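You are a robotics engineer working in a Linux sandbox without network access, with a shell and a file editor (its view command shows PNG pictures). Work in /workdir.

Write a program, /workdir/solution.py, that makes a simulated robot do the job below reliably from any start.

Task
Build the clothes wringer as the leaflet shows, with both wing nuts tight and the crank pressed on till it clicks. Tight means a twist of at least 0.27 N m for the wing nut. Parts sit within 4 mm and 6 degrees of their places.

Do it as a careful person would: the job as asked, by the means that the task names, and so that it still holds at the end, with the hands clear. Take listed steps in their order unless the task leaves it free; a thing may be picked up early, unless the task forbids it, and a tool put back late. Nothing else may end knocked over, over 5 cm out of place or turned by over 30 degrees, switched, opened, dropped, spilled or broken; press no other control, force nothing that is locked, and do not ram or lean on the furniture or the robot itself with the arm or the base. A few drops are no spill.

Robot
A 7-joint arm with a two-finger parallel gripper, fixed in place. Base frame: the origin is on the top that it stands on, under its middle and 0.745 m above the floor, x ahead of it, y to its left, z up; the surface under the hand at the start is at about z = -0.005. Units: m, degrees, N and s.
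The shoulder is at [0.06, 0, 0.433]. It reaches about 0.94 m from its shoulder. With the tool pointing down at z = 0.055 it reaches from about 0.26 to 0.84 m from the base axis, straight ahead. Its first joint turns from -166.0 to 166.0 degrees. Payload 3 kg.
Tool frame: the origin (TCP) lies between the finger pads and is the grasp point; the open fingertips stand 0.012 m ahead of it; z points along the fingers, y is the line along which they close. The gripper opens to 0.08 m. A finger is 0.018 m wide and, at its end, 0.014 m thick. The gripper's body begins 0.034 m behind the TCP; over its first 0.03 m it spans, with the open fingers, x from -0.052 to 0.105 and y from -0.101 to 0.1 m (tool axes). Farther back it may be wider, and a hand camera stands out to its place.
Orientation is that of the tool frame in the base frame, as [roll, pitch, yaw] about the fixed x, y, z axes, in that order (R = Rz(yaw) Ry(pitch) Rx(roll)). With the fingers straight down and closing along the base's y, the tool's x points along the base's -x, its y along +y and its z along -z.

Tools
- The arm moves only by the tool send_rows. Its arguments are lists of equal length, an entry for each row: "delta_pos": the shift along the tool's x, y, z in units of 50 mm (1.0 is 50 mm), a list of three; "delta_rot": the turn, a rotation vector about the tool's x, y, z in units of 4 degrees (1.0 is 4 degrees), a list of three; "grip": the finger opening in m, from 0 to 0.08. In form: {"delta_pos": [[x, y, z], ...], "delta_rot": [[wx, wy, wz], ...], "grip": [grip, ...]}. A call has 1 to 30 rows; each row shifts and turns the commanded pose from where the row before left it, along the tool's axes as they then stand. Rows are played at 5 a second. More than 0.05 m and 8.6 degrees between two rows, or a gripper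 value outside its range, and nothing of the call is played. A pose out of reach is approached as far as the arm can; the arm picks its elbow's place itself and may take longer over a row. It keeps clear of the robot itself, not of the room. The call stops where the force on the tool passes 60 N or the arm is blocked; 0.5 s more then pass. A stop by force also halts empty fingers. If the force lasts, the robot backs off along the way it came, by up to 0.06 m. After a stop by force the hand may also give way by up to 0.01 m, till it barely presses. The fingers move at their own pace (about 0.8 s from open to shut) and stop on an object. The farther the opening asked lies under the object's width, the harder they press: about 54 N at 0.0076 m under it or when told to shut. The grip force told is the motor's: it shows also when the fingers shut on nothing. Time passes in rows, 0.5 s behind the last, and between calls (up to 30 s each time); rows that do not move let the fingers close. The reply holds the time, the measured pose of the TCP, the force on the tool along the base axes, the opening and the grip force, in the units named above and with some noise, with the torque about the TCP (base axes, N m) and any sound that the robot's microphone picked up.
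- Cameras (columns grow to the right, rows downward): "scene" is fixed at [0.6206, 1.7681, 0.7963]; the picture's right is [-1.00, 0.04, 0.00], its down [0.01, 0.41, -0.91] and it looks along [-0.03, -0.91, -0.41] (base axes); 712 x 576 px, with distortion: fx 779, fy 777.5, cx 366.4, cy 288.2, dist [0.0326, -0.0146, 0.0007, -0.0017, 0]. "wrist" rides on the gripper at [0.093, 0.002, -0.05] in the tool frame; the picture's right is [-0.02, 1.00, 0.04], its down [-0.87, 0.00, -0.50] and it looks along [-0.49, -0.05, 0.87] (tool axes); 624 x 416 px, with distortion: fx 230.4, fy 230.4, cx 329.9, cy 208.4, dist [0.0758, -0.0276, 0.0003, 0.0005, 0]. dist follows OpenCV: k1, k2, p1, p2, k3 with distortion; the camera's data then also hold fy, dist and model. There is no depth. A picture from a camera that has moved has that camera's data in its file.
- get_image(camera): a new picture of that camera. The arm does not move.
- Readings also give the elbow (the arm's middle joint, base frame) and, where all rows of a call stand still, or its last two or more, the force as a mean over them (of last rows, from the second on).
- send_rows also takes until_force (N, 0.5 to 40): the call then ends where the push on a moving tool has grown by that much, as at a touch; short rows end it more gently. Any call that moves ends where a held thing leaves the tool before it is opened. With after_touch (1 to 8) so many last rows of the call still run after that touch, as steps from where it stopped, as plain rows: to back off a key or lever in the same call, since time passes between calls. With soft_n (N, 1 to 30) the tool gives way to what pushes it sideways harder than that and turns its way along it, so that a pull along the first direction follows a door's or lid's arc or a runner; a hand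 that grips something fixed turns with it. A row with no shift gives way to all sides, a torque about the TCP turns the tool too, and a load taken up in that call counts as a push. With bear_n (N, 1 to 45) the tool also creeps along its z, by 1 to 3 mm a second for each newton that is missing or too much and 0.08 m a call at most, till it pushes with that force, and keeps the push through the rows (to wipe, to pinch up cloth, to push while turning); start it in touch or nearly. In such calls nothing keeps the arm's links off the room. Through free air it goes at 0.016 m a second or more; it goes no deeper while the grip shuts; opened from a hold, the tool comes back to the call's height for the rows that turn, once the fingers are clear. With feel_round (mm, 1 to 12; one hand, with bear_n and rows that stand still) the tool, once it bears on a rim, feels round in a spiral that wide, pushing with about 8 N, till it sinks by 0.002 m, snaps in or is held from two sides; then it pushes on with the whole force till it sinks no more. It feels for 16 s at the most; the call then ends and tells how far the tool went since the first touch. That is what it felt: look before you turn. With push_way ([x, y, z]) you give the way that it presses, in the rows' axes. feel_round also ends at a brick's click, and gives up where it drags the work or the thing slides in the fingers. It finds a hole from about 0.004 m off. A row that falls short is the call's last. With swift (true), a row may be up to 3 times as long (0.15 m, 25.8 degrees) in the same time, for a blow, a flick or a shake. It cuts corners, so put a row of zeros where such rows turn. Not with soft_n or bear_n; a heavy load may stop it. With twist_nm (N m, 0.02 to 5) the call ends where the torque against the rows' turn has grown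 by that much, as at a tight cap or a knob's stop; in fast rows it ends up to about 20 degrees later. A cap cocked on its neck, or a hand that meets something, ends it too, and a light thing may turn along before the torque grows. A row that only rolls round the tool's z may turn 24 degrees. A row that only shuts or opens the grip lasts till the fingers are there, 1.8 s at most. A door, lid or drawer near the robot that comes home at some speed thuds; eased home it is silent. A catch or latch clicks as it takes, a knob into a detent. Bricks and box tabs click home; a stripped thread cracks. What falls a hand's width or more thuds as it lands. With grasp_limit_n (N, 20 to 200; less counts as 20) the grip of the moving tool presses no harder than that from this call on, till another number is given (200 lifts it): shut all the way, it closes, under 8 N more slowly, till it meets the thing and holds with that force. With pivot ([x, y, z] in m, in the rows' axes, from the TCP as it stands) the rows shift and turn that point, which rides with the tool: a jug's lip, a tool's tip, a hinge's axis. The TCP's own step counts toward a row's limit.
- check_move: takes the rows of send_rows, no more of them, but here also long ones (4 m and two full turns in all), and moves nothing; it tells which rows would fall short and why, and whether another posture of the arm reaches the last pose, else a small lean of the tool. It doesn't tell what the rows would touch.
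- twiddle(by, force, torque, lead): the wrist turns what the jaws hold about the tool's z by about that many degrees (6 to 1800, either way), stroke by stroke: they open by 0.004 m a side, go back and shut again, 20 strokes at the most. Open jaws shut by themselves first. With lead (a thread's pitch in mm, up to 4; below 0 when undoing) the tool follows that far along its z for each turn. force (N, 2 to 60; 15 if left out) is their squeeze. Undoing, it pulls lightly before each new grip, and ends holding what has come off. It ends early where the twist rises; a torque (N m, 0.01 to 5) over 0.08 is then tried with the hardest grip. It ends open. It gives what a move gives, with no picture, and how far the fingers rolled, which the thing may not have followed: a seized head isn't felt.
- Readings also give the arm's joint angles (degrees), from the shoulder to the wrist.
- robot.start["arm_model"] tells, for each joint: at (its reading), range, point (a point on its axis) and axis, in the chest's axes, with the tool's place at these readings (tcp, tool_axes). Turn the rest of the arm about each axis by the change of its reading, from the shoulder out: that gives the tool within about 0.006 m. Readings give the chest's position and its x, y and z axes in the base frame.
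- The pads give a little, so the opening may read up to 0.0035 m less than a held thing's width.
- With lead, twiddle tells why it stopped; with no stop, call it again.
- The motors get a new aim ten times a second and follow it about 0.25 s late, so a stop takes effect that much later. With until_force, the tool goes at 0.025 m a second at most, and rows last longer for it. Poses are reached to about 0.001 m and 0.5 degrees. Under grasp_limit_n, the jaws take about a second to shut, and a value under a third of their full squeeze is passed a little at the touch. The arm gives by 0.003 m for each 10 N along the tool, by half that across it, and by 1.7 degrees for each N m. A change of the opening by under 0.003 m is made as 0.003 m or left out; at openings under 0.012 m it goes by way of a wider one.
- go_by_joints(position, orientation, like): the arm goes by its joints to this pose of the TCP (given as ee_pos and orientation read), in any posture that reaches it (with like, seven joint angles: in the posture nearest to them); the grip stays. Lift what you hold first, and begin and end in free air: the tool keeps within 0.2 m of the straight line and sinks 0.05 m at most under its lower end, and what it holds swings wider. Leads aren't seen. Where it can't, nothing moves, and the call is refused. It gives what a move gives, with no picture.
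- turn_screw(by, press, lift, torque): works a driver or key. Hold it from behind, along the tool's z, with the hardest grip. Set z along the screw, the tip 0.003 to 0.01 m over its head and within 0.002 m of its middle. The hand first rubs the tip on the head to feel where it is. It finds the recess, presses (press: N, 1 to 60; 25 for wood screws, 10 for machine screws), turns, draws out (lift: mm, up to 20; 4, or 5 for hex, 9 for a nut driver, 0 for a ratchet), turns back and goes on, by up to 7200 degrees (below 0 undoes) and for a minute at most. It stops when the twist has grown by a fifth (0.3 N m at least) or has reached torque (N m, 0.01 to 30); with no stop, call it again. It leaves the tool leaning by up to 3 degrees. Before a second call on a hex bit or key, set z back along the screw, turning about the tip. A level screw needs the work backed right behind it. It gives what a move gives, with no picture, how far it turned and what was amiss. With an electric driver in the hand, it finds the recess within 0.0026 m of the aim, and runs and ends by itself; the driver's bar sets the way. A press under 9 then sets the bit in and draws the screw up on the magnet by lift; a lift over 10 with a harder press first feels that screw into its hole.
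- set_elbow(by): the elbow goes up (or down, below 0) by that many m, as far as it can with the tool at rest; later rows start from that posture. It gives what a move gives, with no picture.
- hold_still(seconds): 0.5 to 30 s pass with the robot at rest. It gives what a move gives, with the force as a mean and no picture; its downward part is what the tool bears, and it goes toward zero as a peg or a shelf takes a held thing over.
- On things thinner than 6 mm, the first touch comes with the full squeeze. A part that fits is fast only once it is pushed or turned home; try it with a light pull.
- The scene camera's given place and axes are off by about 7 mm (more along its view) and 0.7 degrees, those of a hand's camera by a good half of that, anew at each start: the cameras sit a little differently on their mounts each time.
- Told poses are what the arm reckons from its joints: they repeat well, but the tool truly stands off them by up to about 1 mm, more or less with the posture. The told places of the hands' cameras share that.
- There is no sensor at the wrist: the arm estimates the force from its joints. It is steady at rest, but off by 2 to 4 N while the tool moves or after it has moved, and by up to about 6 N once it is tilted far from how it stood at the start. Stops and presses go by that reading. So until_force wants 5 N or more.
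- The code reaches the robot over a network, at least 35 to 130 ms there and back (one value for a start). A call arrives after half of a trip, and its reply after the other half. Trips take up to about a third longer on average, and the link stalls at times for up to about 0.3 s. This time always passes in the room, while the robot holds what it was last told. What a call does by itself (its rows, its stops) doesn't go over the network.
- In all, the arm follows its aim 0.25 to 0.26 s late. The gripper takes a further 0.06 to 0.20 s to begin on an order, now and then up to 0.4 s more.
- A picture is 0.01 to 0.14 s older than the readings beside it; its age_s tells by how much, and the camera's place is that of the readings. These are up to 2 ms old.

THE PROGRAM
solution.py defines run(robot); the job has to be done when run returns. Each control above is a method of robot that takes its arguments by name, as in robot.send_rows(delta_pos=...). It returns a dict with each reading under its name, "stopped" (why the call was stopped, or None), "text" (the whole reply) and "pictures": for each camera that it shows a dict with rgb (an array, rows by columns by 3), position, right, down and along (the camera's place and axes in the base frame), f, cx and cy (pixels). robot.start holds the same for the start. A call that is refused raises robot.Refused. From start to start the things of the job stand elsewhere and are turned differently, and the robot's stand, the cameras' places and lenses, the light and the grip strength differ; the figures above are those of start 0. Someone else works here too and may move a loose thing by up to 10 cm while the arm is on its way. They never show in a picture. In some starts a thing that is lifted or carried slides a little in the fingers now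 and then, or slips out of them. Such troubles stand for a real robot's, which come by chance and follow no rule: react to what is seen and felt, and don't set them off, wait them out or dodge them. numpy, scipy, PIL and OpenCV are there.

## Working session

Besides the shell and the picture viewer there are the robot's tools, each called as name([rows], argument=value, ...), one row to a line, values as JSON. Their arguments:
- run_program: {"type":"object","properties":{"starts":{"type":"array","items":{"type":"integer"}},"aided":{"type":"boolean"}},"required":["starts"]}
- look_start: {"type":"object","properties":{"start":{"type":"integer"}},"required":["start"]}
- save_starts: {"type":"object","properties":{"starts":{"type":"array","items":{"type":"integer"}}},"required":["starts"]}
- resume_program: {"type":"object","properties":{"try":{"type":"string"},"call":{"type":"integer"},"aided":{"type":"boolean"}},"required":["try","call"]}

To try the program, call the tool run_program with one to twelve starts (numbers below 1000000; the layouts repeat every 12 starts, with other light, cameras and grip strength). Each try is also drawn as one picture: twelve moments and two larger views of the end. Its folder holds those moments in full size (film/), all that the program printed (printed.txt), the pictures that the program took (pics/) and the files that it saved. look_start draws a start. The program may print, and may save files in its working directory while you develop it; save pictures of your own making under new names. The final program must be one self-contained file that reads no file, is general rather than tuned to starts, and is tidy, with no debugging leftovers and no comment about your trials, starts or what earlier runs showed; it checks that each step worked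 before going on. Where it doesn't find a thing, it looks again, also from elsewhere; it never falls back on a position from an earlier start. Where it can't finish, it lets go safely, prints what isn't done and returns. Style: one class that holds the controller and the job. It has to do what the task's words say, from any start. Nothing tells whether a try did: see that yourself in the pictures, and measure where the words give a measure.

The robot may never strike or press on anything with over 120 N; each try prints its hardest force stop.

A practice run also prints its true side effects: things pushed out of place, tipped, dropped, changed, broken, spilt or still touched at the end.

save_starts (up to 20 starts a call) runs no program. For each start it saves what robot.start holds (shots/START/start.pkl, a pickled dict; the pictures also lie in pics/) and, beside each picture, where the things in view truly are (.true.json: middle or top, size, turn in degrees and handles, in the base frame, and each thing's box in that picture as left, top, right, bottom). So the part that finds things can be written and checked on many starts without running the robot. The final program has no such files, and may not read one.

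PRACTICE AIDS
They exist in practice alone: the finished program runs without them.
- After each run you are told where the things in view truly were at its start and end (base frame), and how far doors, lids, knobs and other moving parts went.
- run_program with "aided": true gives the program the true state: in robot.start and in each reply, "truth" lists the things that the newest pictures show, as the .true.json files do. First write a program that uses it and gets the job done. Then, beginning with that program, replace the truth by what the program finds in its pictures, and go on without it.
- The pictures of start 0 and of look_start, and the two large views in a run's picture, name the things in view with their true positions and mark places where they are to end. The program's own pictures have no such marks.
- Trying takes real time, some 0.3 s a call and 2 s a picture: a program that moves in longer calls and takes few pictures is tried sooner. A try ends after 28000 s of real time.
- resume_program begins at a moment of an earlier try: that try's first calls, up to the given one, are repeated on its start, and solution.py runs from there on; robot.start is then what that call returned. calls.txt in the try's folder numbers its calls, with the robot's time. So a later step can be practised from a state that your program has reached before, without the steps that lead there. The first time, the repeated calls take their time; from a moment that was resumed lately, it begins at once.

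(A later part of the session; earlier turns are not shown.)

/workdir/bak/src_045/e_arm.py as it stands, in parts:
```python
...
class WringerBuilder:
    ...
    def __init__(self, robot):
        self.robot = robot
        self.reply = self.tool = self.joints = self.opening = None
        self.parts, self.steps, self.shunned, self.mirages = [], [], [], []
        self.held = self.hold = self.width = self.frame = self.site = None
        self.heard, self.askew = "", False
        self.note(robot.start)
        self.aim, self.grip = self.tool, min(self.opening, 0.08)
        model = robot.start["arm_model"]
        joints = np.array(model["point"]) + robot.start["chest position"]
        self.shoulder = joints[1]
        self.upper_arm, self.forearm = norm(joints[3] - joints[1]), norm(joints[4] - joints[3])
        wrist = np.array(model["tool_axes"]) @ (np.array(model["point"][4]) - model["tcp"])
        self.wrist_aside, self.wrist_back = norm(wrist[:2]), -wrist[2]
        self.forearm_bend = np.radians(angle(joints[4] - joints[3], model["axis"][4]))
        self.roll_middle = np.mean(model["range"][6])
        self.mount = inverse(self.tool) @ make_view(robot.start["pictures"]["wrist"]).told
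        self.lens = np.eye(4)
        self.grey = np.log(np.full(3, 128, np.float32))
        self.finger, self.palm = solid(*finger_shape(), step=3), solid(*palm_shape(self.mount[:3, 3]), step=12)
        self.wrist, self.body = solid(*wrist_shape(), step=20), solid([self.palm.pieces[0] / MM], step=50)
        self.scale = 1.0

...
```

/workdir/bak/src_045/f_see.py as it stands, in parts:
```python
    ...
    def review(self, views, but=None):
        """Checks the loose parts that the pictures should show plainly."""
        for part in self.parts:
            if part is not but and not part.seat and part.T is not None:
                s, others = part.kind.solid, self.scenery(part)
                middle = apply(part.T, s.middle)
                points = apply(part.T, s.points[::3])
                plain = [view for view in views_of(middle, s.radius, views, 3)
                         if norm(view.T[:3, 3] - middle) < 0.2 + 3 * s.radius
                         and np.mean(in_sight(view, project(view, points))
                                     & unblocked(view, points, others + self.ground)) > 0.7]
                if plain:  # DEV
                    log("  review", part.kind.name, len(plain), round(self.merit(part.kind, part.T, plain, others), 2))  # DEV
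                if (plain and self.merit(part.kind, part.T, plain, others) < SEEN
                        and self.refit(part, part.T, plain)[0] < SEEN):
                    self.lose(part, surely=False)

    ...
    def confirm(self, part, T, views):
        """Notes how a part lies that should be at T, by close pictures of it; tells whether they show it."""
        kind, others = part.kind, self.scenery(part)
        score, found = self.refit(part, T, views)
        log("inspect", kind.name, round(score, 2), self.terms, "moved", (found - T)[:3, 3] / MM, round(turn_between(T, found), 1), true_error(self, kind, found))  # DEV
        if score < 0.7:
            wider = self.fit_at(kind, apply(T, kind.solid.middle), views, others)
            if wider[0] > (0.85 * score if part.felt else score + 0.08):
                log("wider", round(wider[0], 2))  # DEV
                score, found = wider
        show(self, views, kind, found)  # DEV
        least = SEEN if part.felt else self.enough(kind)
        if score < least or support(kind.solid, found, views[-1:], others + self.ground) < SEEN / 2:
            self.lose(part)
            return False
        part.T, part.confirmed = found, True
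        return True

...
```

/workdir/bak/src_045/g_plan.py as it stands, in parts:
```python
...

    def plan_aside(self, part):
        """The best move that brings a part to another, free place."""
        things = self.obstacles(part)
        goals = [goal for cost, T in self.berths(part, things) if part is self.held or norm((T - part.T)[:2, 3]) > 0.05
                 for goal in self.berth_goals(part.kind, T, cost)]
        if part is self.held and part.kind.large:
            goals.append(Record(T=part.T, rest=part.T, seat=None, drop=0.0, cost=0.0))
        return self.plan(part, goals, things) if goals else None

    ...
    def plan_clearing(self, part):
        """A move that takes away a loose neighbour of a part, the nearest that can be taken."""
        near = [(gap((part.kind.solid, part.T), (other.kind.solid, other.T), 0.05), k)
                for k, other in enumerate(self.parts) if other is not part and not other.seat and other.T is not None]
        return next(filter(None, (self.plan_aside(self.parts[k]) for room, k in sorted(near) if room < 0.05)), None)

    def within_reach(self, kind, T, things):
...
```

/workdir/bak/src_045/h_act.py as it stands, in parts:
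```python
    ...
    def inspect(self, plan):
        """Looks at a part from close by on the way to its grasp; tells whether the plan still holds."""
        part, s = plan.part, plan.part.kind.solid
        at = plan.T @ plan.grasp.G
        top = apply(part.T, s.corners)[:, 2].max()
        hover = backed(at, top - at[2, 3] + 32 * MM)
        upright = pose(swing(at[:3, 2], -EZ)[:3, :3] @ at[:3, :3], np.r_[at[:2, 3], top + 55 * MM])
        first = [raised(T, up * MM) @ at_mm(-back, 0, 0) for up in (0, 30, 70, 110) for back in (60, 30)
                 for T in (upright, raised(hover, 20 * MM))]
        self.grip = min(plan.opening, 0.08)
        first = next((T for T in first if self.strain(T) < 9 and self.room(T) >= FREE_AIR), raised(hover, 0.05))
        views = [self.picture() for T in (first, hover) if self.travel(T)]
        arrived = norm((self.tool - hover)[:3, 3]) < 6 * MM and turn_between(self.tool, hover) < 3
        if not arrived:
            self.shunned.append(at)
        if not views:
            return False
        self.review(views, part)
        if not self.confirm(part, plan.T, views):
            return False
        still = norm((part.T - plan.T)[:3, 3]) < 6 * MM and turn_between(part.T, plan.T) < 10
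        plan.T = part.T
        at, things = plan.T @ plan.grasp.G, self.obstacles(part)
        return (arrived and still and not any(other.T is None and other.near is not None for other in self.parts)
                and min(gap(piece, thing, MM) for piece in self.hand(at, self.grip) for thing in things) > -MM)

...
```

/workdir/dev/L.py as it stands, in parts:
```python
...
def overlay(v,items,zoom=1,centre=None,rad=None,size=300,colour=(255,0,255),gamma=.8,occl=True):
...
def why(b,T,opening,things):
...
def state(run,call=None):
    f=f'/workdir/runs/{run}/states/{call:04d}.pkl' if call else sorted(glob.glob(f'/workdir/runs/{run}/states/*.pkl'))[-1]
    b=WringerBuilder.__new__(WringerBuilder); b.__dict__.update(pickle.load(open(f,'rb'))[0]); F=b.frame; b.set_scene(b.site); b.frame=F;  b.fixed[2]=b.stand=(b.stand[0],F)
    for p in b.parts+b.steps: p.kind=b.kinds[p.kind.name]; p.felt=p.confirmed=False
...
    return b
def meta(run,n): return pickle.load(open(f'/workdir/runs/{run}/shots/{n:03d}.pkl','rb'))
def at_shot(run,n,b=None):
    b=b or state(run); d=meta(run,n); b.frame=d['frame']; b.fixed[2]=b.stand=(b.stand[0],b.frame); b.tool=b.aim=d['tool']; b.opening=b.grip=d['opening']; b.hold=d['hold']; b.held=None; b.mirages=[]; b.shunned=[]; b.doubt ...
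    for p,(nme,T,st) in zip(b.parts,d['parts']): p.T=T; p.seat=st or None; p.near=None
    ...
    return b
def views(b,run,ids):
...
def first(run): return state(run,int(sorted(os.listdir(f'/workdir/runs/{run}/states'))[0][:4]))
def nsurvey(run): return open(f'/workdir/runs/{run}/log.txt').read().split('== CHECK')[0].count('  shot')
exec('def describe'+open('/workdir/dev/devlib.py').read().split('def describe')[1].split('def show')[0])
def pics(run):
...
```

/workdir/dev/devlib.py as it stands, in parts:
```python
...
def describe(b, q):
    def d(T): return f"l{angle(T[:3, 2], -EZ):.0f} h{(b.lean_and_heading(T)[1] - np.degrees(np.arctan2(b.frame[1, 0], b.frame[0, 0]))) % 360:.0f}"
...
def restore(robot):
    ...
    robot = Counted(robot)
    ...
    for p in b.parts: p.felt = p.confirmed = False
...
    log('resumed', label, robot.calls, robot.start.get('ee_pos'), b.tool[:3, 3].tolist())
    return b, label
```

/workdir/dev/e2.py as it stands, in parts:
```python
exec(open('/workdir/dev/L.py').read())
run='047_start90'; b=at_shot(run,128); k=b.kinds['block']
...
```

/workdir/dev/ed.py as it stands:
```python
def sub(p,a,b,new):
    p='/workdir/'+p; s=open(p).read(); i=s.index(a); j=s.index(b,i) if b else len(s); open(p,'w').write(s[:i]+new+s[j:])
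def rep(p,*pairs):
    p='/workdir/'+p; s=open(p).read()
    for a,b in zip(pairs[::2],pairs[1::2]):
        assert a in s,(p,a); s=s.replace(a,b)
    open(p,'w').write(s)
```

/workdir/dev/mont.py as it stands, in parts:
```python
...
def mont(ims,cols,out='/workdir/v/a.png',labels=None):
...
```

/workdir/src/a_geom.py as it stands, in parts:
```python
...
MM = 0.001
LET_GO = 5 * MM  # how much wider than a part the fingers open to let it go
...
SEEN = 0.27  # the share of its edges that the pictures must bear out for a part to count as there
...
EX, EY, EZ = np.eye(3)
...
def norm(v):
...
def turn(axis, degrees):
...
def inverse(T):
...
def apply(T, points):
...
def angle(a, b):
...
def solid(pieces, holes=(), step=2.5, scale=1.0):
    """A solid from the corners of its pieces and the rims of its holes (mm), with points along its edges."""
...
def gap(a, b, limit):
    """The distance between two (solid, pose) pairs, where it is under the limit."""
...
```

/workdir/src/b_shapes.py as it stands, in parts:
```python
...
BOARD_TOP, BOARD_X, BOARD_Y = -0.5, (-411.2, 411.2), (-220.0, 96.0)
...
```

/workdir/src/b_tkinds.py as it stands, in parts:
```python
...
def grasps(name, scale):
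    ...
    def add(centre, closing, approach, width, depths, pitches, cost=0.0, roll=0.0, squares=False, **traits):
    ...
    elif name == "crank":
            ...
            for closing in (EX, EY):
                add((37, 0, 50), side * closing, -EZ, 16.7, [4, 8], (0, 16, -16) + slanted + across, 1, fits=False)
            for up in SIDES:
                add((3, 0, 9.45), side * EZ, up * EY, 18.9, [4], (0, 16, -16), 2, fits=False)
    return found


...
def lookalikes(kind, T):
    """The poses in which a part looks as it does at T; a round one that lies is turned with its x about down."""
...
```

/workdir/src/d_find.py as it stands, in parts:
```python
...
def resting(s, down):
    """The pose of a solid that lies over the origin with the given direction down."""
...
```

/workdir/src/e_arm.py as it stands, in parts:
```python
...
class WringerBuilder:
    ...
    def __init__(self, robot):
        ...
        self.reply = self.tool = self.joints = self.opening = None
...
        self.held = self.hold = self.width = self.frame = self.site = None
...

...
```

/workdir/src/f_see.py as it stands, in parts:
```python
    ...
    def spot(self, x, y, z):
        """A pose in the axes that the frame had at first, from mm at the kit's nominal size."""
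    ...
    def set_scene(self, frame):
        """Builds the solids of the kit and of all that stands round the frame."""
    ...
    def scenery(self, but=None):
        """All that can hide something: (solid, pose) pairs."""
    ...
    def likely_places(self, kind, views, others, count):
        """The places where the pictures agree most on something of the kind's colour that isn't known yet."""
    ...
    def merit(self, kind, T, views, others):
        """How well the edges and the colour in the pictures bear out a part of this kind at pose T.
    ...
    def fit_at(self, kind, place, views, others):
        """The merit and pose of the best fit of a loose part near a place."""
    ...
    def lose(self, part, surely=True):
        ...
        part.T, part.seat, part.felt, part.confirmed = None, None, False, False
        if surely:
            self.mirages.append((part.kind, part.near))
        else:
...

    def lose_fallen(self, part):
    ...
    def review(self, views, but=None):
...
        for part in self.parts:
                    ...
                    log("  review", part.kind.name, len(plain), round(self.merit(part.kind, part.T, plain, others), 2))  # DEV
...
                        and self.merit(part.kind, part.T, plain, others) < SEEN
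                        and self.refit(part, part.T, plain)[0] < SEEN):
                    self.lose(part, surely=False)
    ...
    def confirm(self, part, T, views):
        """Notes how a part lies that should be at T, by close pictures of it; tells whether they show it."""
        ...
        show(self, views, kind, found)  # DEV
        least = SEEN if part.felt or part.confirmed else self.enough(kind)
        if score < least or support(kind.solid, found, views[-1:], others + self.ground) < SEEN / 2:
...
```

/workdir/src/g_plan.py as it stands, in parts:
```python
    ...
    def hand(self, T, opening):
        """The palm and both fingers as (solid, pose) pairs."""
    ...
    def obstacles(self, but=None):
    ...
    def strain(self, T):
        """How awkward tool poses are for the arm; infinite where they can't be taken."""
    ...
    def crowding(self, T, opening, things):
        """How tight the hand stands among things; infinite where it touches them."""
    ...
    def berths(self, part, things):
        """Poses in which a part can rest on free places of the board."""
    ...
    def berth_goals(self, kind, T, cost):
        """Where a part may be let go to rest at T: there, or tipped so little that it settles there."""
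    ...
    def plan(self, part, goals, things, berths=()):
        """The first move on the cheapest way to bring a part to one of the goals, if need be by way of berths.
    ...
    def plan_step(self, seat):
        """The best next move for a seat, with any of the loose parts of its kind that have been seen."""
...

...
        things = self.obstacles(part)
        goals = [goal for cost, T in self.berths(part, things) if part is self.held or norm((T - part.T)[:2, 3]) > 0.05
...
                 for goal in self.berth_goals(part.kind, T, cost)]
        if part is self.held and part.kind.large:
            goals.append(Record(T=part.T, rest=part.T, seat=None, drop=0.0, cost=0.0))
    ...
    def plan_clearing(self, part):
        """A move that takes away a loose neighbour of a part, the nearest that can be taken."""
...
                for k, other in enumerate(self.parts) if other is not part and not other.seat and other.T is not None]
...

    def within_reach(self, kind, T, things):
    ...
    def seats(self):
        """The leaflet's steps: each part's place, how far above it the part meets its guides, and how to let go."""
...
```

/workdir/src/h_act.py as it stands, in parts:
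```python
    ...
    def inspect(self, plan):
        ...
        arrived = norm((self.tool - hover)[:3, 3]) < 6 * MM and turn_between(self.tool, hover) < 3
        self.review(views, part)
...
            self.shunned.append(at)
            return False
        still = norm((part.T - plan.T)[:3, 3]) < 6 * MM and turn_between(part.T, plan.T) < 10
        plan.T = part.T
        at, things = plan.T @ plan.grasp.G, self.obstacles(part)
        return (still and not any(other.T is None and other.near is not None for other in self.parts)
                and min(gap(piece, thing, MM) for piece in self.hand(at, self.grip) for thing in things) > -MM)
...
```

```bash
cd /workdir && grep -n "^SEEN" src/*.py; cat > dev/e1.py <<'E'
exec(open('/workdir/dev/ed.py').read())
rep('src/e_arm.py','self.parts, self.steps, self.shunned, self.mirages = [], [], [], []','self.parts, self.steps, self.shunned, self.mirages, self.doubted = [], [], [], [], []')
rep('src/f_see.py',
'''        if surely:
            self.mirages.append((part.kind, part.near))
''','''        if surely:
            self.mirages.append((part.kind, part.near))
        else:
            self.doubted.append(part.near)
''',
'''        """Checks the loose parts that the pictures should show plainly."""''',
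'''        """Checks the loose parts that the pictures should show plainly, but for those once doubted in vain."""''',
'''                if (plain and self.merit(part.kind, part.T, plain, others) < SEEN
''','''                if (plain and all(norm(middle - place) > 3 * MM for place in self.doubted)
                        and self.merit(part.kind, part.T, plain, others) < SEEN
''',
'least = SEEN if part.felt else','least = SEEN if part.felt or part.confirmed else')
rep('src/h_act.py',
'''        if not arrived:
            self.shunned.append(at)
        if not views:
            return False
        self.review(views, part)
        if not self.confirm(part, plan.T, views):
            return False
''','''        self.review(views, part)
        seen = views and self.confirm(part, plan.T, views)
        if not (arrived and seen):
            self.shunned.append(at)
            return False
''',
'''        return (arrived and still and not''','''        return (still and not''')
rep('src/g_plan.py',
'''    def plan_aside(self, part):
        """The best move that brings a part to another, free place."""
        things = self.obstacles(part)
        goals = [goal for cost, T in self.berths(part, things) if part is self.held or norm((T - part.T)[:2, 3]) > 0.05
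                 for goal in self.berth_goals(part.kind, T, cost)]
''','''    def plan_aside(self, part, *away_from):
        """The best move that brings a part to another, free place, and well away from the given things."""
        things = self.obstacles(part)
        goals = [goal for cost, T in self.berths(part, things) if part is self.held or norm((T - part.T)[:2, 3]) > 0.05
                 if all(gap((part.kind.solid, T), thing, 0.055) >= 0.055 for thing in away_from)
                 for goal in self.berth_goals(part.kind, T, cost)]
''',
'''        near = [(gap((part.kind.solid, part.T), (other.kind.solid, other.T), 0.05), k)
                for k, other in enumerate(self.parts) if other is not part and not other.seat and other.T is not None]
        return next(filter(None, (self.plan_aside(self.parts[k]) for room, k in sorted(near) if room < 0.05)), None)
''','''        hemmed = (part.kind.solid, part.T)
        near = [(gap(hemmed, (other.kind.solid, other.T), 0.05), k)
                for k, other in enumerate(self.parts) if other is not part and not other.seat and other.T is not None]
        plans = (self.plan_aside(self.parts[k], hemmed) for room, k in sorted(near) if room < 0.05)
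        return next(filter(None, plans), None)
''')
rep('dev/L.py','b.mirages=[]; b.shunned=[]','b.mirages=[]; b.shunned=[]; b.doubted=[]; b.joints=d["q"]','''    b.body=solid([b.palm.pieces[0]/MM],step=50)
''','''    b.body=solid([b.palm.pieces[0]/MM],step=50); b.doubted=[]
''')
rep('dev/devlib.py','''    b.body = solid([b.palm.pieces[0] / MM], step=50)
''','''    b.body = solid([b.palm.pieces[0] / MM], step=50); b.doubted = []
''')
E
python dev/e1.py; grep -n "def gap" -A13 src/a_geom.py; sec(){ bash dev/lg.sh 047_start$1 "CHECK $2 " 300 ${4:-170} | awk '/CHECK/{n++} n<2' | grep  "^plan\|INJ\|READY\|NO \|FAIL\|LOST\|REPL\|DRO\|ASK" | tail -${3:-30}; }; for k in 86 90 92 95; do echo "### $k"; sec $k 17 14 130; done
```

```text
src/a_geom.py:15:SEEN = 0.27  # the share of its edges that the pictures must bear out for a part to count as there
165:def gap(a, b, limit):
166-    """The distance between two (solid, pose) pairs, where it is under the limit."""
167-    least = limit
168-    for (s, S), (t, T) in ((a, b), (b, a)):
169-        relative = inverse(S) @ T
170-        if np.any(np.abs(apply(relative, t.middle) - s.middle) > s.half + t.radius + limit):
171-            return limit
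172-        points = apply(relative, t.points)
173-        points = points[np.all(np.abs(points - s.middle) < s.half + limit, axis=1)]
174-        if len(points):
175-            least = min(least, distance(s, points).min())
176-    return least
177-
178-
### 86
LOST crank|s212|s213|s214|s215
plan crank moves 2 cost 17.4 at [ 324.3 -185.3    1.6] up [-0.2 -0.   1. ] l4 h339 > l4 h57 drop 0 w17 G[36.3  0.  54.4] |s216|s217
plan crank moves 1 cost 9.1 at [ 330.7 -202.5    1.5] up [-0.2  0.   1. ] l12 h57 > l66 h0 drop 0 w20 G[-1.2  0.  14.9] |s219|s220
READY crank 123
INJECT [276, -186, 140]
DROPPED crank 0.0 0.016|s221|s222|s223|s224
NO PLAN crank
LOST crank|s241|s242|s243|s244
LOST crank
NO PLAN crank|s248|s249|s250|s251
NO PLAN crank|s265|s266|s267|s268|s269|s270|s271|s272|s273|s274|s275|s276|s277
NO PLAN crank|s278|s279|s280|s281|s282|s283|s284|s285|s286|s287|s288|s289|s290
NO PLAN crank|s291|s292|s293|s294
FAILED cap crank
### 90
plan crank moves 1 cost 16.4 at [ 416.1 -142.7    9.6] up [-0.3  1.   0. ] l1 h220 > l16 h333 drop 3 w19 G[2.  3.8 9.7] |s200|s201
plan crank moves 1 cost 13.7 at [328.3 -16.2   9.4] up [-0.  1. -0.] l20 h243 > l20 h333 drop 0 w17 G[37.9  7.5 48.5] |s206|s207
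plan crank moves 1 cost 13.6 at [365.4  22.    9.3] up [-0.  1. -0.] l20 h334 > l20 h243 drop 0 w17 G[37.9  7.5 48.5] |s212|s213
plan crank moves 1 cost 14.4 at [328.9 -18.2   9.5] up [-0.  1. -0.] l20 h243 > l20 h333 drop 0 w17 G[37.9  7.5 48.5] |s218|s219
plan crank moves 1 cost 13.6 at [365.5  22.6   9.4] up [-0.  1. -0.] l20 h334 > l20 h243 drop 0 w17 G[37.9  7.5 48.5] |s224|s225
plan crank moves 1 cost 14.5 at [328.7 -17.8   9.5] up [-0.  1. -0.] l20 h243 > l20 h333 drop 0 w17 G[37.9  7.5 48.5] |s230|s231
plan crank moves 1 cost 13.6 at [365.1  22.9   9.5] up [-0.  1. -0.] l20 h334 > l20 h243 drop 0 w17 G[37.9  7.5 48.5] |s236|s237
plan crank moves 1 cost 14.3 at [328.2 -17.6   9.4] up [-0.  1. -0.] l20 h243 > l20 h333 drop 0 w17 G[37.9  7.5 48.5] |s242|s243
plan crank moves 1 cost 13.6 at [365.2  23.    9.4] up [-0.  1. -0.] l20 h334 > l20 h243 drop 0 w17 G[37.9  7.5 48.5] |s248|s249
plan crank moves 1 cost 14.7 at [328.3 -18.1   9.5] up [-0.  1. -0.] l20 h243 > l20 h333 drop 0 w17 G[37.9  7.5 48.5] |s254|s255
FAILED cap crank
### 92
plan crank moves 1 cost 8.3 at [ 153.8 -107.5   -0.5] up [0. 0. 1.] l0 h0 > l12 h290 drop 0 w16 G[36.3  0.  53.1] |s139|s140
plan crank moves 1 cost 8.4 at [267.5  21.2   1.4] up [-0.2  0.   1. ] l12 h20 > l12 h20 drop 0 w16 G[36.3  0.  53.1] |s145|s146
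plan crank moves 1 cost 8.2 at [266.4 -55.6   1.4] up [-0.2  0.   1. ] l12 h21 > l12 h20 drop 0 w16 G[36.3  0.  53.1] |s151|s152
plan crank moves 1 cost 8.4 at [267.9  21.6   1.3] up [-0.2  0.   1. ] l12 h20 > l12 h20 drop 0 w16 G[36.3  0.  53.1] |s157|s158
plan crank moves 1 cost 8.2 at [267.  -56.    1.4] up [-0.2  0.   1. ] l12 h20 > l12 h20 drop 0 w16 G[36.3  0.  53.1] |s163|s164
plan crank moves 1 cost 8.4 at [266.8  21.5   1.4] up [-0.2  0.   1. ] l12 h21 > l12 h20 drop 0 w16 G[36.3  0.  53.1] |s169|s170
plan crank moves 1 cost 8.2 at [267.2 -56.7   1.4] up [-0.2  0.   1. ] l12 h20 > l12 h20 drop 0 w16 G[36.3  0.  53.1] |s175|s176
plan crank moves 1 cost 8.4 at [266.5  21.7   1.3] up [-0.2  0.   1. ] l12 h20 > l12 h20 drop 0 w16 G[36.3  0.  53.1] |s181|s182
plan crank moves 1 cost 8.2 at [267.1 -55.9   1.4] up [-0.2  0.   1. ] l12 h21 > l12 h20 drop 0 w16 G[36.3  0.  53.1] |s187|s188
plan crank moves 1 cost 8.4 at [266.4  21.8   1.4] up [-0.2  0.   1. ] l12 h20 > l12 h20 drop 0 w16 G[36.3  0.  53.1] |s193|s194
FAILED cap crank
### 95
plan crank moves 2 cost 35.7 at [260.3 -12.7   9. ] up [0. 1. 0.] l45 h35 > l46 h130 drop 3 w16 G[36.5  5.7 55. ] |s90|s91
plan crank moves 1 cost 11.0 at [335.  -25.9   1.5] up [-0.2  0.   1. ] l12 h215 > l66 h0 drop 0 w19 G[-1.2  0.  14.6] |s93|s94
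READY crank 41
INJECT [278, -51, 130]
DROPPED crank 0.0 0.0192|s95|s96|s97|s98
plan crank moves 1 cost 5.6 at [249.   67.9   8.8] up [-0.  1. -0.] l0 h290 > l0 h255 drop 0 w55 G[24.   7.5 35.1] PINCH|s115|s116
plan crank moves 4 cost 67.7 at [310.2  31.5   8.9] up [0. 1. 0.] l0 h260 > l0 h95 drop 0 w19 G[3.  4.  9.3] |s117|s118
LOST guide
LOST crank|s119|s120|s121|s122
plan crank moves 1 cost 4.9 at [352.5  -2.7   8.7] up [-0.  1. -0.] l0 h215 > l0 h307 drop 0 w55 G[24.8  5.  35.7] PINCH|s126|s127
plan crank moves 1 cost 16.5 at [271.8  73.    8.8] up [-0.  1. -0.] l0 h305 > l0 h65 drop 0 w19 G[3.  4.  9.3] |s131|s132
plan crank moves 1 cost 16.1 at [221.   36.8   8.9] up [-0.  1. -0.] l0 h65 > l0 h245 drop 0 w19 G[3.  4.  9.3] |s137|s138
plan crank moves 1 cost 14.9 at [292.7  40.9   8.9] up [-0.  1. -0.] l0 h334 > l0 h95 drop 0 w16 G[36.5  8.  49.3] |s143|s144
FAILED cap crank
```

```bash
cd /workdir && cat > dev/e2.py <<'E'
exec(open('/workdir/dev/L.py').read())
for run,n in (('047_start85',104),('047_start90',212),('047_start92',151),('047_start95',143)):
    b=at_shot(run,n)
    for p in b.parts: p.seat=None
    for s in b.steps[:17]:
        p=[p for p in b.parts if p.kind is s.kind and not p.seat][0]; p.T=s.T; p.seat=s
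    q=b.plan_step(b.steps[17]); print(run, q and describe(b,q))
ims=[]
for run,n in (('047_start86',224),('047_start95',98)):
    b=at_shot(run,n)
    for m in (n,n+13):
      for t in meta(run,m)['truth']:
        if 'crank' in t['name']: c=np.array(t['centre']); print(apply(inverse(b.frame),c)/MM,t.get('tilt'))
    V=views(b,run,range(n-3,n+1)); k=b.kinds['crank']; others=b.scenery()
    print([ (apply(inverse(b.frame),p)/MM).round() for p in b.likely_places(k,V,others,9)])
    m,T=b.fit_at(k,c,V,others); print(m,b.terms if T is not None else '',T is not None and apply(inverse(b.frame),apply(T,k.solid.middle))/MM)
    for v in V: ims.append(overlay(v,[(k.solid,T)] if T is not None else [],centre=c,rad=.09))
mont(ims,4)
E
python dev/e2.py
```

```text
047_start85 None
047_start90 moves 3 cost 31.1 at [365.4   22.     9.34] up [-0.  1. -0.] l20 h334 > l20 h3 drop 0 w17 G[37.9   7.52 48.47] 
047_start92 moves 1 cost 12.1 at [266.35 -55.62   1.43] up [-0.21  0.    0.98] l12 h291 > l66 h360 drop 0 w19 G[-1.22  0.   14.52] 
047_start95 moves 3 cost 30.6 at [292.71  40.91   8.86] up [-0.  1. -0.] l0 h334 > l0 h35 drop 0 w16 G[36.48  4.   49.3 ] 
[ 292.83 -168.11   25.22] 92
[ 292.83 -168.11   25.22] 92
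[array([  48., -130.,   17.]), array([156., -14.,  17.]), array([  52., -210.,   17.]), array([  68., -210.,   17.]), array([ 228., -166.,   17.]), array([132.,   6.,  17.]), array([ 320., -174.,   17.])]
0.0  False
[227.61  37.73   8.49] 90
[227.61  37.73   8.49] 90
[array([240.,  58.,  17.]), array([132.,   6.,  17.]), array([176., 118.,  17.]), array([ 152., -150.,   17.]), array([ 220., -158.,   17.]), array([ 112., -146.,   17.])]
0.39675560653426123 (0.26, 0.81, 0.26) [227.41  39.65   8.88]
```

View /workdir/v/a.png

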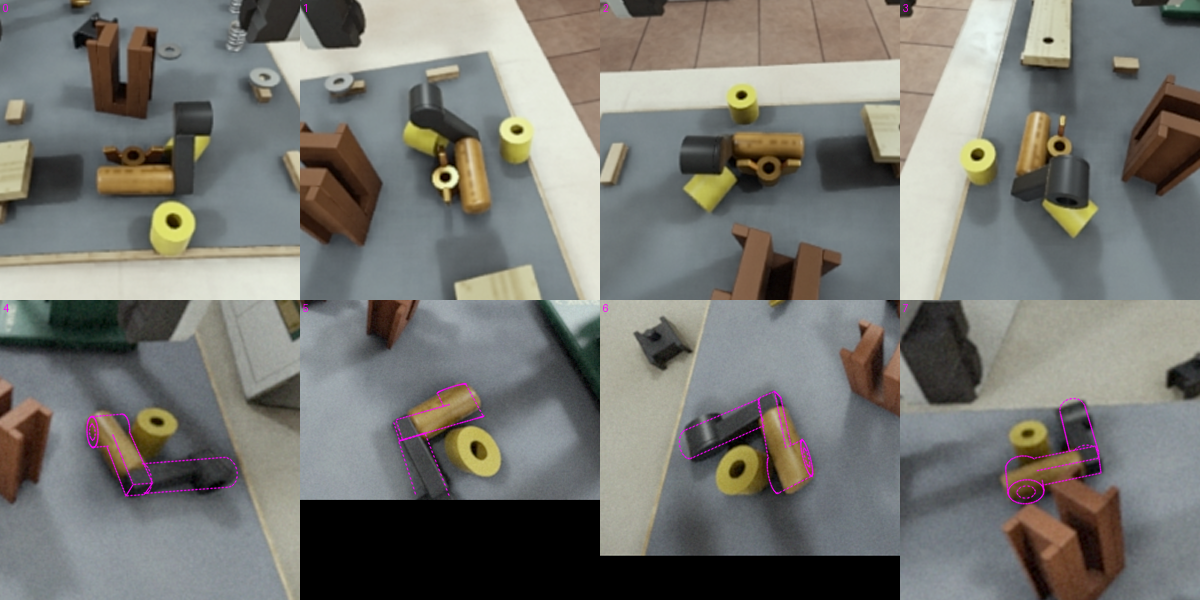

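```bash
cd /workdir && cat dev/t_loop.py; cat > dev/e2.py <<'E'
exec(open('/workdir/dev/L.py').read())
import collections
for k in range(84,96):
    run=f'047_start{k}'; b=first(run); b.shunned=[]
    for s in b.steps[:17]:
        p=[p for p in b.parts if p.kind is s.kind and not p.seat][0]; p.T=s.T; p.seat=s
    c=[p for p in b.parts if p.kind.name=='crank'][0]; out=[]
    for down in (EY,-EY):
        c.T=b.spot(280,-60,BOARD_TOP)@turn(EZ,40)@resting(c.kind.solid,down)
        t=time.time(); q=b.plan_step(b.steps[17]); out.append(q and (q.moves,round(q.cost)))
    print(k,round(b.scale,3),out,len(c.kind.grasps),flush=True)
E
python dev/e2.py
```

```text
"""t_loop.py SEED N STEPS..: drops a part at random and follows the planner's moves"""
from L import *
rng=np.random.default_rng(int(sys.argv[1])); steps=[int(a) for a in sys.argv[3:]]
def at_step(run,n):
    call=[int(l.split()[4]) for l in open(f'/workdir/runs/{run}/log.txt') if l.startswith(f'== CHECK {n} ')]
    return state(run,call[0]) if call else None
t0=time.time(); out=[]
for i in range(int(sys.argv[2])):
    run=f'042_start{48+rng.integers(12)}'; n=int(rng.choice(steps)); b=at_step(run,n)
    if b is None or time.time()-t0>500: continue
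    seat=b.steps[n]; k=seat.kind; k.rests=k.falls; b.shunned=[]
    if not b.loose(k): continue
    p=b.loose(k)[0]
    for o in b.loose(k)[1:]: o.T=None
    while True:
        x,y=rng.uniform(-150,420),rng.uniform(-250,110); down=k.rests[rng.integers(len(k.rests))][0]
        T=b.spot(x,y,BOARD_TOP if -220<y<96 and x<411 else TABLE_TOP)@turn(EZ,rng.uniform(0,360))@resting(k.solid,down)
        if all(gap((k.solid,T),t,.002)>-.0003 for t in b.obstacles(p)): break
    p.T=T; seq=''
    for m in range(7):
        q=b.plan_step(seat); c='s'
        if not q: q=b.plan_next(seat); c='?' if not q else 'c' if q.part is not p else 'a' if q.grasp.firm else 'p'
        if not q: seq+='D' if b.plan_drag(p) else 'X'; break
        if q.goal.seat: seq+='!'; break
        seq+=c; q.part.T=q.goal.rest
    out.append(seq)
    if len(seq)>4 or seq[-1]!='!': print(run,n,k.name,round(x),round(y),down,seq,apply(inverse(b.frame),p.T[:3,3])/MM,flush=True); pickle.dump((run,n,T,p.T),open(f'/tmp/loop_{sys.argv[1]}_{i}.pkl','wb')); print('  #',i)
print(out,time.time()-t0)
84 1.0 [(3, 28), (2, 18)] 164
85 0.969 [None, None] 164
86 1.011 [(3, 30), (2, 19)] 164
87 1.011 [(3, 29), (2, 18)] 164
88 1.04 [(3, 28), (2, 17)] 164
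89 0.983 [(3, 29), (2, 19)] 164
90 1.024 [(3, 30), (2, 19)] 164
91 0.968 [None, None] 164
92 0.981 [(3, 28), (2, 19)] 164
93 1.021 [(3, 28), (2, 18)] 164
94 0.99 [(3, 29), (2, 19)] 164
95 0.986 [(3, 29), (2, 19)] 164
```

```bash
cd /workdir && cat > dev/e2.py <<'E'
exec(open('/workdir/dev/L.py').read())
for k in (85,92):
    run=f'047_start{k}'; b=first(run); b.shunned=[]
    for s in b.steps[:17]:
        p=[p for p in b.parts if p.kind is s.kind and not p.seat][0]; p.T=s.T; p.seat=s
    c=[p for p in b.parts if p.kind.name=='crank'][0]; things=b.obstacles(c)
    q=b.plan_step(b.steps[17]); print(k,'as it lies',q and describe(b,q))
    c.T=b.spot(280,-60,BOARD_TOP)@turn(EZ,40)@resting(c.kind.solid,c.kind.rests[0][0])
    q=b.plan_step(b.steps[17]); print(k,'upright',q and describe(b,q))
    for g in c.kind.grasps:
        if g.fits:
            T=b.steps[17].T@g.H
            if angle(T[:3,2],-EZ)<75: print('  ',round(angle(T[:3,2],-EZ)),g.G[:3,3]/MM,round(float(b.strain(T)),1),why(b,T,g.width,things),why(b,T,g.width+LET_GO,things), b.crowding(T,g.width,things),'| take',why(b,c.T@g.G,g.width,things))
E
python dev/e2.py
```

```text
85 as it lies None
85 upright moves 1 cost 10.9 at [253.51 -73.1    1.44] up [-0.21 -0.    0.98] l12 h40 > l66 h360 drop 0 w19 G[-1.22  0.   14.37] 
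   66 [-1.22  0.   14.37] 5.4 OK OK 0.09918447313147802 | take OK
   59 [-1.55  0.   14.2 ] 5.4 P:nut-0.6 P:nut-0.6 inf | take OK
   52 [-1.85  0.   13.99] 5.3 P:frame-1.2,P:nut-3.7 P:frame-1.2,P:nut-3.7 inf | take P:rests0.4
   45 [-2.12  0.   13.75] 5.0 P:frame-2.7,P:nut-6.3 P:frame-2.7,P:nut-6.3 inf | take P:board-6.3,P:rests-3.9
   38 [-2.36  0.   13.48] 4.6 P:frame-2.7,P:bar2.4,P:nut-6.3 P:frame-2.7,P:bar2.4,P:nut-6.3 inf | take P:table-9.9,P:board-19.1,P:rests-3.9
   66 [-2.44  0.   17.11] 5.3 OK OK 0.004887353750087007 | take OK
   59 [-3.09  0.   16.77] 5.3 P:nut-0.6 P:nut-0.6 inf | take OK
   52 [-3.69  0.   16.36] 5.2 P:frame-0.2,P:nut-2.5 P:frame-0.2,P:nut-2.5 inf | take P:rests1.6
   45 [-4.24  0.   15.87] 4.9 P:frame-2.7,P:nut-6.3 P:frame-2.7,P:nut-6.3 inf | take P:board-3.8,P:rests-2.3
   38 [-4.73  0.   15.32] 4.5 P:frame-2.7,P:nut-6.3,P:washer1.8 P:frame-2.7,P:nut-6.3,P:washer1.8 inf | take P:table-7.6,P:board-16.8,P:rests-3.9
   66 [-1.22  0.   14.37] 7.0 P:table-11.9,P:board-18.7 P:table-11.9,P:board-18.7 inf | take OK
   59 [-1.55  0.   14.2 ] 6.6 P:table1.1,P:board-8.1 P:table1.1,P:board-8.1 inf | take OK
   52 [-1.85  0.   13.99] 6.1 OK OK 0.7955567340182494 | take OK
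   45 [-2.12  0.   13.75] 5.5 OK OK 0.13019536644041224 | take OK
   38 [-2.36  0.   13.48] 4.8 OK OK 0.8294158095954756 | take OK
   66 [-2.44  0.   17.11] 7.0 P:table-10.6,P:board-18.8 P:table-10.6,P:board-18.8 inf | take OK
   59 [-3.09  0.   16.77] 6.6 P:board-6.5 P:board-6.5 inf | take OK
   52 [-3.69  0.   16.36] 6.1 OK OK 0.3299201546741329 | take OK
   45 [-4.24  0.   15.87] 5.5 OK OK 0.0 | take OK
   38 [-4.73  0.   15.32] 4.8 OK OK 0.4485919045371724 | take OK
92 as it lies moves 2 cost 15.7 at [ 153.83 -107.81   -0.28] up [-0.  0.  1.] l16 h271 > l20 h288 drop 0 w16 G[36.31 -1.1  52.92] 
92 upright moves 1 cost 8.7 at [256.75 -74.04   1.45] up [-0.21 -0.    0.98] l12 h40 > l66 h360 drop 0 w19 G[-1.22  0.   14.52] 
   66 [-1.22  0.   14.52] 3.2 OK OK 0.0 | take OK
   59 [-1.55  0.   14.35] 3.2 OK OK 0.4987452735133761 | take OK
   52 [-1.85  0.   14.14] 3.1 P:nut0.3 P:nut0.3 inf | take OK
   45 [-2.12  0.   13.9 ] 3.0 P:nut-0.7 P:nut-0.7 inf | take P:board-3.0,P:rests1.8
   38 [-2.36  0.   13.62] 2.8 P:nut-0.7,P:washer-0.2 P:nut-0.7,P:washer-0.2 inf | take P:table-6.5,P:board-15.8,P:rests1.8
   66 [-2.44  0.   17.26] 3.2 OK OK 0.0 | take OK
   59 [-3.09  0.   16.92] 3.1 OK OK 0.4940652100221212 | take OK
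   52 [-3.69  0.   16.51] 3.0 P:nut1.4 P:nut1.4 inf | take OK
   45 [-4.24  0.   16.02] 2.9 P:nut-0.7 P:nut-0.7 inf | take P:board-0.5,P:rests1.7
   38 [-4.73  0.   15.47] 2.8 P:nut-0.7,P:washer2.2 P:nut-0.7,P:washer2.2 inf | take P:table-4.2,P:board-13.5,P:rests1.8
   66 [-1.22  0.   14.52] 5.2 P:table-8.6,P:board-17.9 P:table-8.6,P:board-17.9 inf | take OK
   59 [-1.55  0.   14.35] 4.8 P:board-4.7 P:board-4.7 inf | take OK
   52 [-1.85  0.   14.14] 4.4 OK OK 0.1494441950629985 | take OK
   45 [-2.12  0.   13.9 ] 4.0 OK OK 0.08553501178733908 | take OK
   38 [-2.36  0.   13.62] 3.5 OK OK 0.745258963771804 | take OK
   66 [-2.44  0.   17.26] 5.1 P:table-7.4,P:board-16.7 P:table-7.4,P:board-16.7 inf | take OK
   59 [-3.09  0.   16.92] 4.8 P:board-3.1 P:board-3.1 inf | take OK
   52 [-3.69  0.   16.51] 4.4 OK OK 0.002309174278021365 | take OK
   45 [-4.24  0.   16.02] 4.0 OK OK 0.0 | take OK
   38 [-4.73  0.   15.47] 3.5 OK OK 0.30542435174596383 | take OK
```

```bash
cd /workdir && cat > dev/e2.py <<'E'
exec(open('/workdir/dev/L.py').read())
for k in (85,92):
    run=f'047_start{k}'; b=first(run); b.shunned=[]
    for s in b.steps[:17]:
        p=[p for p in b.parts if p.kind is s.kind and not p.seat][0]; p.T=s.T; p.seat=s
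    c=[p for p in b.parts if p.kind.name=='crank'][0]; things=b.obstacles(c)[:2]
    print(k,c.T[2,:3], b.mount[:3,3]/MM)
    P=[b.spot(280,-60,BOARD_TOP)@turn(EZ,40)@resting(c.kind.solid,d) for d,_ in c.kind.rests]
    for g in c.kind.grasps:
        row=[]
        for T in P:
            H=T@g.G; l=angle(H[:3,2],-EZ)
            row.append((l,[min(gap(piece,t,.02) for t in things)/MM for piece in b.hand(H,g.width+.006)]))
        ok=[l<72 and min(x)>-4 for l,x in row]
        if sum(ok)>1: print('  ',g.G[:3,3]/MM,g.G[:3,1],' | '.join(f'l{l:.0f} P{x[0]:.1f} F{min(x[1:]):.1f}' if o else '-' for o,(l,x) in zip(ok,row)))
E
python dev/e2.py; grep -n "def palm_shape" -A22 src/b_shapes.py; grep -n "def finger_shape" -A14 src/b_shapes.py
```

```text
85 [-0.  1. -0.] [ 89.08  -5.51 -46.5 ]
   [35.85  2.46 51.6 ] [1. 0. 0.] l40 P14.2 F20.0 | - | l52 P-0.9 F-2.4
   [35.85  2.83 51.28] [1. 0. 0.] l46 P1.9 F20.0 | - | l45 P7.9 F-2.5
   [35.85 -3.46 50.45] [1. 0. 0.] l61 P20.0 F20.0 | l30 P-3.6 F-1.9 | -
   [35.85  4.93 54.76] [1. 0. 0.] l40 P17.3 F20.0 | - | l52 P1.6 F0.0
   [35.85  5.66 54.11] [1. 0. 0.] l46 P4.6 F20.0 | - | l45 P10.8 F0.4
   [35.85 -6.93 52.45] [1. 0. 0.] l61 P20.0 F20.0 | l30 P-0.1 F1.5 | -
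   [35.85 -2.46 51.6 ] [-1.  0.  0.] l40 P12.3 F20.0 | l52 P-0.9 F-2.4 | -
   [35.85 -2.83 51.28] [-1.  0.  0.] l46 P-0.3 F20.0 | l45 P7.9 F-2.5 | -
   [35.85  3.46 50.45] [-1.  0.  0.] l61 P20.0 F20.0 | - | l30 P-3.6 F-1.9
   [35.85 -4.93 54.76] [-1.  0.  0.] l40 P15.4 F20.0 | l52 P1.6 F0.0 | -
   [35.85 -5.66 54.11] [-1.  0.  0.] l46 P2.5 F20.0 | l45 P10.8 F0.4 | -
   [35.85  6.93 52.45] [-1.  0.  0.] l61 P20.0 F20.0 | - | l30 P-0.1 F1.5
92 [-0.  0.  1.] [ 87.7   2.6 -49.4]
   [36.31  2.46 52.23] [1. 0. 0.] l40 P16.5 F20.0 | - | l52 P-0.7 F-2.3
   [36.31  2.83 51.9 ] [1. 0. 0.] l46 P3.8 F20.0 | - | l45 P8.0 F-2.3
   [36.31 -3.46 51.07] [1. 0. 0.] l61 P20.0 F20.0 | l30 P-0.3 F-1.8 | -
   [36.31  4.93 55.38] [1. 0. 0.] l40 P19.6 F20.0 | - | l52 P1.7 F0.1
   [36.31  5.66 54.73] [1. 0. 0.] l46 P6.6 F20.0 | - | l45 P10.9 F0.5
   [36.31 -6.93 53.07] [1. 0. 0.] l61 P20.0 F20.0 | l30 P3.2 F1.6 | -
   [36.31 -2.46 52.23] [-1.  0.  0.] l40 P16.0 F20.0 | l52 P-0.7 F-2.3 | -
   [36.31 -2.83 51.9 ] [-1.  0.  0.] l46 P3.6 F20.0 | l45 P8.0 F-2.3 | -
   [36.31  3.46 51.07] [-1.  0.  0.] l61 P20.0 F20.0 | - | l30 P-0.3 F-1.8
   [36.31 -4.93 55.38] [-1.  0.  0.] l40 P19.1 F20.0 | l52 P1.7 F0.1 | -
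   [36.31 -5.66 54.73] [-1.  0.  0.] l46 P6.4 F20.0 | l45 P10.9 F0.5 | -
   [36.31  6.93 53.07] [-1.  0.  0.] l61 P20.0 F20.0 | - | l30 P3.2 F1.6
94:def palm_shape(camera_place):
95-    """The rest of the hand in tool axes: body, the box on its back, the camera with its stalk, and the flange."""
96-    body = np.vstack([box(-17, 17, -97, 97, -35, -34), box(-20.5, 20.5, -103, 101, -44, -40),
97-                      box(-26, 26, -103, 101, -108, -100)])
98-    camera = np.vstack([apply(shift(place) @ turn(EY, -34), box(-13, 13, -14, 14, -23, 1))
99-                        for place in ([88, 0, -50], camera_place / MM)])
100-    stalk = np.vstack([box(28, 29, -5, 5, -102, -90), box(90, 91, -5, 5, -72, -60)])
101-    return [body, box(-52, -26, -16, 16, -84, -46), camera, stalk, rod(46, -250, -98, sides=10),
102-            box(-36, 36, -100, 100, -148, -106)], []
103-
104-
105-def wrist_shape():
106-    """The wrist joint and the end of the forearm, which runs along z."""
107-    return [np.vstack([circle(radius, z, sides=8) for radius, z in ((66, -130), (66, 28), (34, 64))])], []
108-
109-
110-def robot_shape(margin):
111-    """The robot's plinth, with a margin round it, and its trunk, in the base frame."""
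112-    plinth = np.vstack([rod(30 + margin, -20, 135, s * 152, t * 152, 12) for s in SIDES for t in SIDES])
113-    return [plinth, rod(115, 107, 520, 30, 0, 10)], []
114-
115-
116-def backdrop_shape():
88:def finger_shape():
89-    """A shut finger in tool axes: the tip with its pad, the slanted shank and the root."""
90-    return [box(-8.7, 8.7, 0, 14.5, -6, 12), box(-10.5, 10.5, 12, 26.4, -36, -23),
91-            np.vstack([box(-8.7, 8.7, 8, 15.5, -6.1, -6), box(-10.5, 10.5, 19, 26.4, -23, -22.9)])], []
92-
93-
94-def palm_shape(camera_place):
95-    """The rest of the hand in tool axes: body, the box on its back, the camera with its stalk, and the flange."""
96-    body = np.vstack([box(-17, 17, -97, 97, -35, -34), box(-20.5, 20.5, -103, 101, -44, -40),
97-                      box(-26, 26, -103, 101, -108, -100)])
98-    camera = np.vstack([apply(shift(place) @ turn(EY, -34), box(-13, 13, -14, 14, -23, 1))
99-                        for place in ([88, 0, -50], camera_place / MM)])
100-    stalk = np.vstack([box(28, 29, -5, 5, -102, -90), box(90, 91, -5, 5, -72, -60)])
101-    return [body, box(-52, -26, -16, 16, -84, -46), camera, stalk, rod(46, -250, -98, sides=10),
102-            box(-36, 36, -100, 100, -148, -106)], []
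```

```bash
cd /workdir && cat > dev/e1.py <<'E'
exec(open('/workdir/dev/ed.py').read())
rep('src/b_tkinds.py','''                add((37, 0, 50), side * closing, -EZ, 16.7, [4, 8], (0, 16, -16) + slanted + across, 1, fits=False)
''','''                add((37, 0, 50), side * closing, -EZ, 16.7, [4, 8], (0, 16, -16) + slanted + across, 1, fits=False)
            add((37, 0, 50), side * EX, -EZ, 16.7, [9.5], (42, -42), 1.5, fits=False)
''')
E
python dev/e1.py; grep -h "^frame" runs/0[234]*/log.txt | awk '{for(i=1;i<=NF;i++) if($i ~ /^(0\.9|1\.0)[0-9]+$/){print $i; break}}' | sort -n | sed -n '1,3p;$p' | tr '\n' ' '
cat > dev/t_scale.py <<'E'
"""t_scale.py RUN SCALES..: is there a plan for each kind in each of its rests"""
from L import *
run=sys.argv[1]
for sc in map(float,sys.argv[2:]):
    b=first(run); b.shunned=[]; b.scale=sc; b.set_scene(b.site); b.steps=b.seats(); t=time.time()
    for p in b.parts: p.kind=b.kinds[p.kind.name]; p.T=None
    out=[]
    for n,s in enumerate(b.steps):
        k=s.kind; k.rests=k.falls; p=[p for p in b.parts if p.kind is k and not p.seat][0]; r=''
        for down,_ in k.falls:
            p.T=b.spot(*((60,-150) if k.large else (250,20)),BOARD_TOP)@turn(EZ,10)@resting(k.solid,down)
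            if k.large: p.T=b.spot(250,0,BOARD_TOP)@turn(EZ,70)@resting(k.solid,down)
            q=b.plan_step(s); r+=str(q.moves) if q else 'X'
        out.append(f'{k.name[:5]}:{r}'); p.T=s.T; p.seat=s
    print(run,sc,b.mount[:3,3].round(3),' '.join(out),round(time.time()-t),flush=True)
E
cd dev; (timeout 550 python t_scale.py 047_start85 0.95 1.05 &  timeout 550 python t_scale.py 047_start92 0.95 1.0 1.05; wait)
```

```text
0.9666 0.9667 0.967 1.0421 047_start92 0.95 [ 0.09  0.   -0.05] pan:1222 fork:1222 fork:1222 drive:1 top r:1 block:122 block:122 sprin:12 sprin:12 bar:12X washe:1X washe:1X nut:1333 nut:1333 shelf:22 guide:11 guide:11 crank:232 30
047_start85 0.95 [ 0.09 -0.01 -0.05] pan:1222 fork:1223 fork:1222 drive:1 top r:1 block:122 block:122 sprin:12 sprin:12 bar:12X washe:1X washe:1X nut:1333 nut:1333 shelf:22 guide:11 guide:11 crank:232 31
047_start92 1.0 [ 0.09  0.   -0.05] pan:1222 fork:1222 fork:1222 drive:1 top r:1 block:122 block:122 sprin:12 sprin:12 bar:12X washe:1X washe:1X nut:1333 nut:1333 shelf:22 guide:11 guide:11 crank:232 31
047_start85 1.05 [ 0.09 -0.01 -0.05] pan:1222 fork:1233 fork:1222 drive:1 top r:1 block:122 block:122 sprin:12 sprin:12 bar:122 washe:1X washe:1X nut:1333 nut:1333 shelf:22 guide:11 guide:11 crank:232 33
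047_start92 1.05 [ 0.09  0.   -0.05] pan:1222 fork:1233 fork:1222 drive:1 top r:1 block:122 block:122 sprin:12 sprin:12 bar:12X washe:1X washe:1X nut:1333 nut:1333 shelf:22 guide:11 guide:11 crank:232 33
```

```bash
cd /workdir && cat > dev/e2.py <<'E'
exec(open('/workdir/dev/L.py').read())
for run,sc in (('047_start92',.97),('047_start92',1.03)):
    b=first(run); b.shunned=[]; b.scale=sc; b.set_scene(b.site); b.steps=b.seats()
    for p in b.parts: p.kind=b.kinds[p.kind.name]; p.T=None
    k=b.kinds['bar']; k.rests=k.falls; p=[p for p in b.parts if p.kind is k][0]
    for place,a in (((250,0),70),((250,-60),10),((0,-120),0),((0,-120),180),((-200,-150),30)):
      p.T=b.spot(*place,BOARD_TOP)@turn(EZ,a)@resting(k.solid,k.falls[2][0]); things=b.obstacles(p)
      q=b.plan_step(b.steps[9]); print(sc,place,a,q and describe(b,q))
      if place==(250,0):
        for g in k.grasps:
          for T in lookalikes(k,p.T):
            H=T@g.G
            if angle(H[:3,2],-EZ)<37: print('  ',round(angle(H[:3,2],-EZ)),round(g.width/MM),why(b,H,g.width+.006,things))
E
python dev/e2.py
```

```text
0.97 (250, 0) 70 None
   34 13 P:frame-14.4
   35 13 P:frame1.4
   35 13 P:frame-20.1
   26 14 P:frame-14.4
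   27 14 P:frame1.3
   27 14 P:frame-20.4
   31 14 arm(b-37,s368)
   31 14 P:frame-20.9
   34 13 P:frame-14.4
   35 13 P:frame-20.1
   35 13 P:frame1.4
   26 14 P:frame-14.4
   27 14 P:frame-20.4
   27 14 P:frame1.3
   31 14 P:frame-20.9
   31 14 arm(b-37,s368)
0.97 (250, -60) 10 None
0.97 (0, -120) 0 moves 2 cost 22.1 at [   0.   -124.85   25.01] up [ 0.   -0.61 -0.79] l31 h4 > l32 h76 drop 0 w14 G[ -1.1  -22.86   3.84] 
0.97 (0, -120) 180 moves 2 cost 18.9 at [   0.   -107.95   25.01] up [-0.   -0.61 -0.79] l35 h178 > l29 h292 drop 0 w13 G[  0.56 -23.17   4.3 ] 
0.97 (-200, -150) 30 moves 2 cost 20.8 at [-189.78 -152.82   25.01] up [ 0.   -0.61 -0.79] l34 h210 > l28 h260 drop 0 w13 G[  0.   -23.2    4.29] 
1.03 (250, 0) 70 moves 2 cost 28.1 at [265.93  -3.07  26.56] up [-0.   -0.61 -0.79] l27 h68 > l29 h292 drop 0 w15 G[  0.56 -24.16   4.13] 
   34 14 P:frame-13.1
   35 14 arm(b-25,s360),P:frame2.3
   35 14 P:frame-20.6
   26 15 P:frame-13.1
   27 15 OK
   27 15 P:frame-18.5
   31 15 arm(b-38,s370)
   31 15 P:frame-18.5
   34 14 P:frame-13.1
   35 14 P:frame-20.6
   35 14 arm(b-25,s360),P:frame2.3
   26 15 P:frame-13.1
   27 15 P:frame-18.5
   27 15 OK
   31 15 P:frame-18.5
   31 15 arm(b-38,s370)
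1.03 (250, -60) 10 None
1.03 (0, -120) 0 moves 2 cost 22.7 at [   0.   -132.57   26.56] up [ 0.   -0.61 -0.79] l31 h184 > l32 h256 drop 0 w15 G[ -1.1  -24.06   4.19] 
1.03 (0, -120) 180 moves 2 cost 19.0 at [   0.   -114.63   26.56] up [-0.   -0.61 -0.79] l35 h178 > l29 h292 drop 0 w14 G[  0.56 -24.37   4.65] 
1.03 (-200, -150) 30 moves 2 cost 20.4 at [-201.51 -162.27   26.56] up [ 0.   -0.61 -0.79] l35 h212 > l29 h258 drop 0 w14 G[ -0.56 -24.37   4.65] 
```

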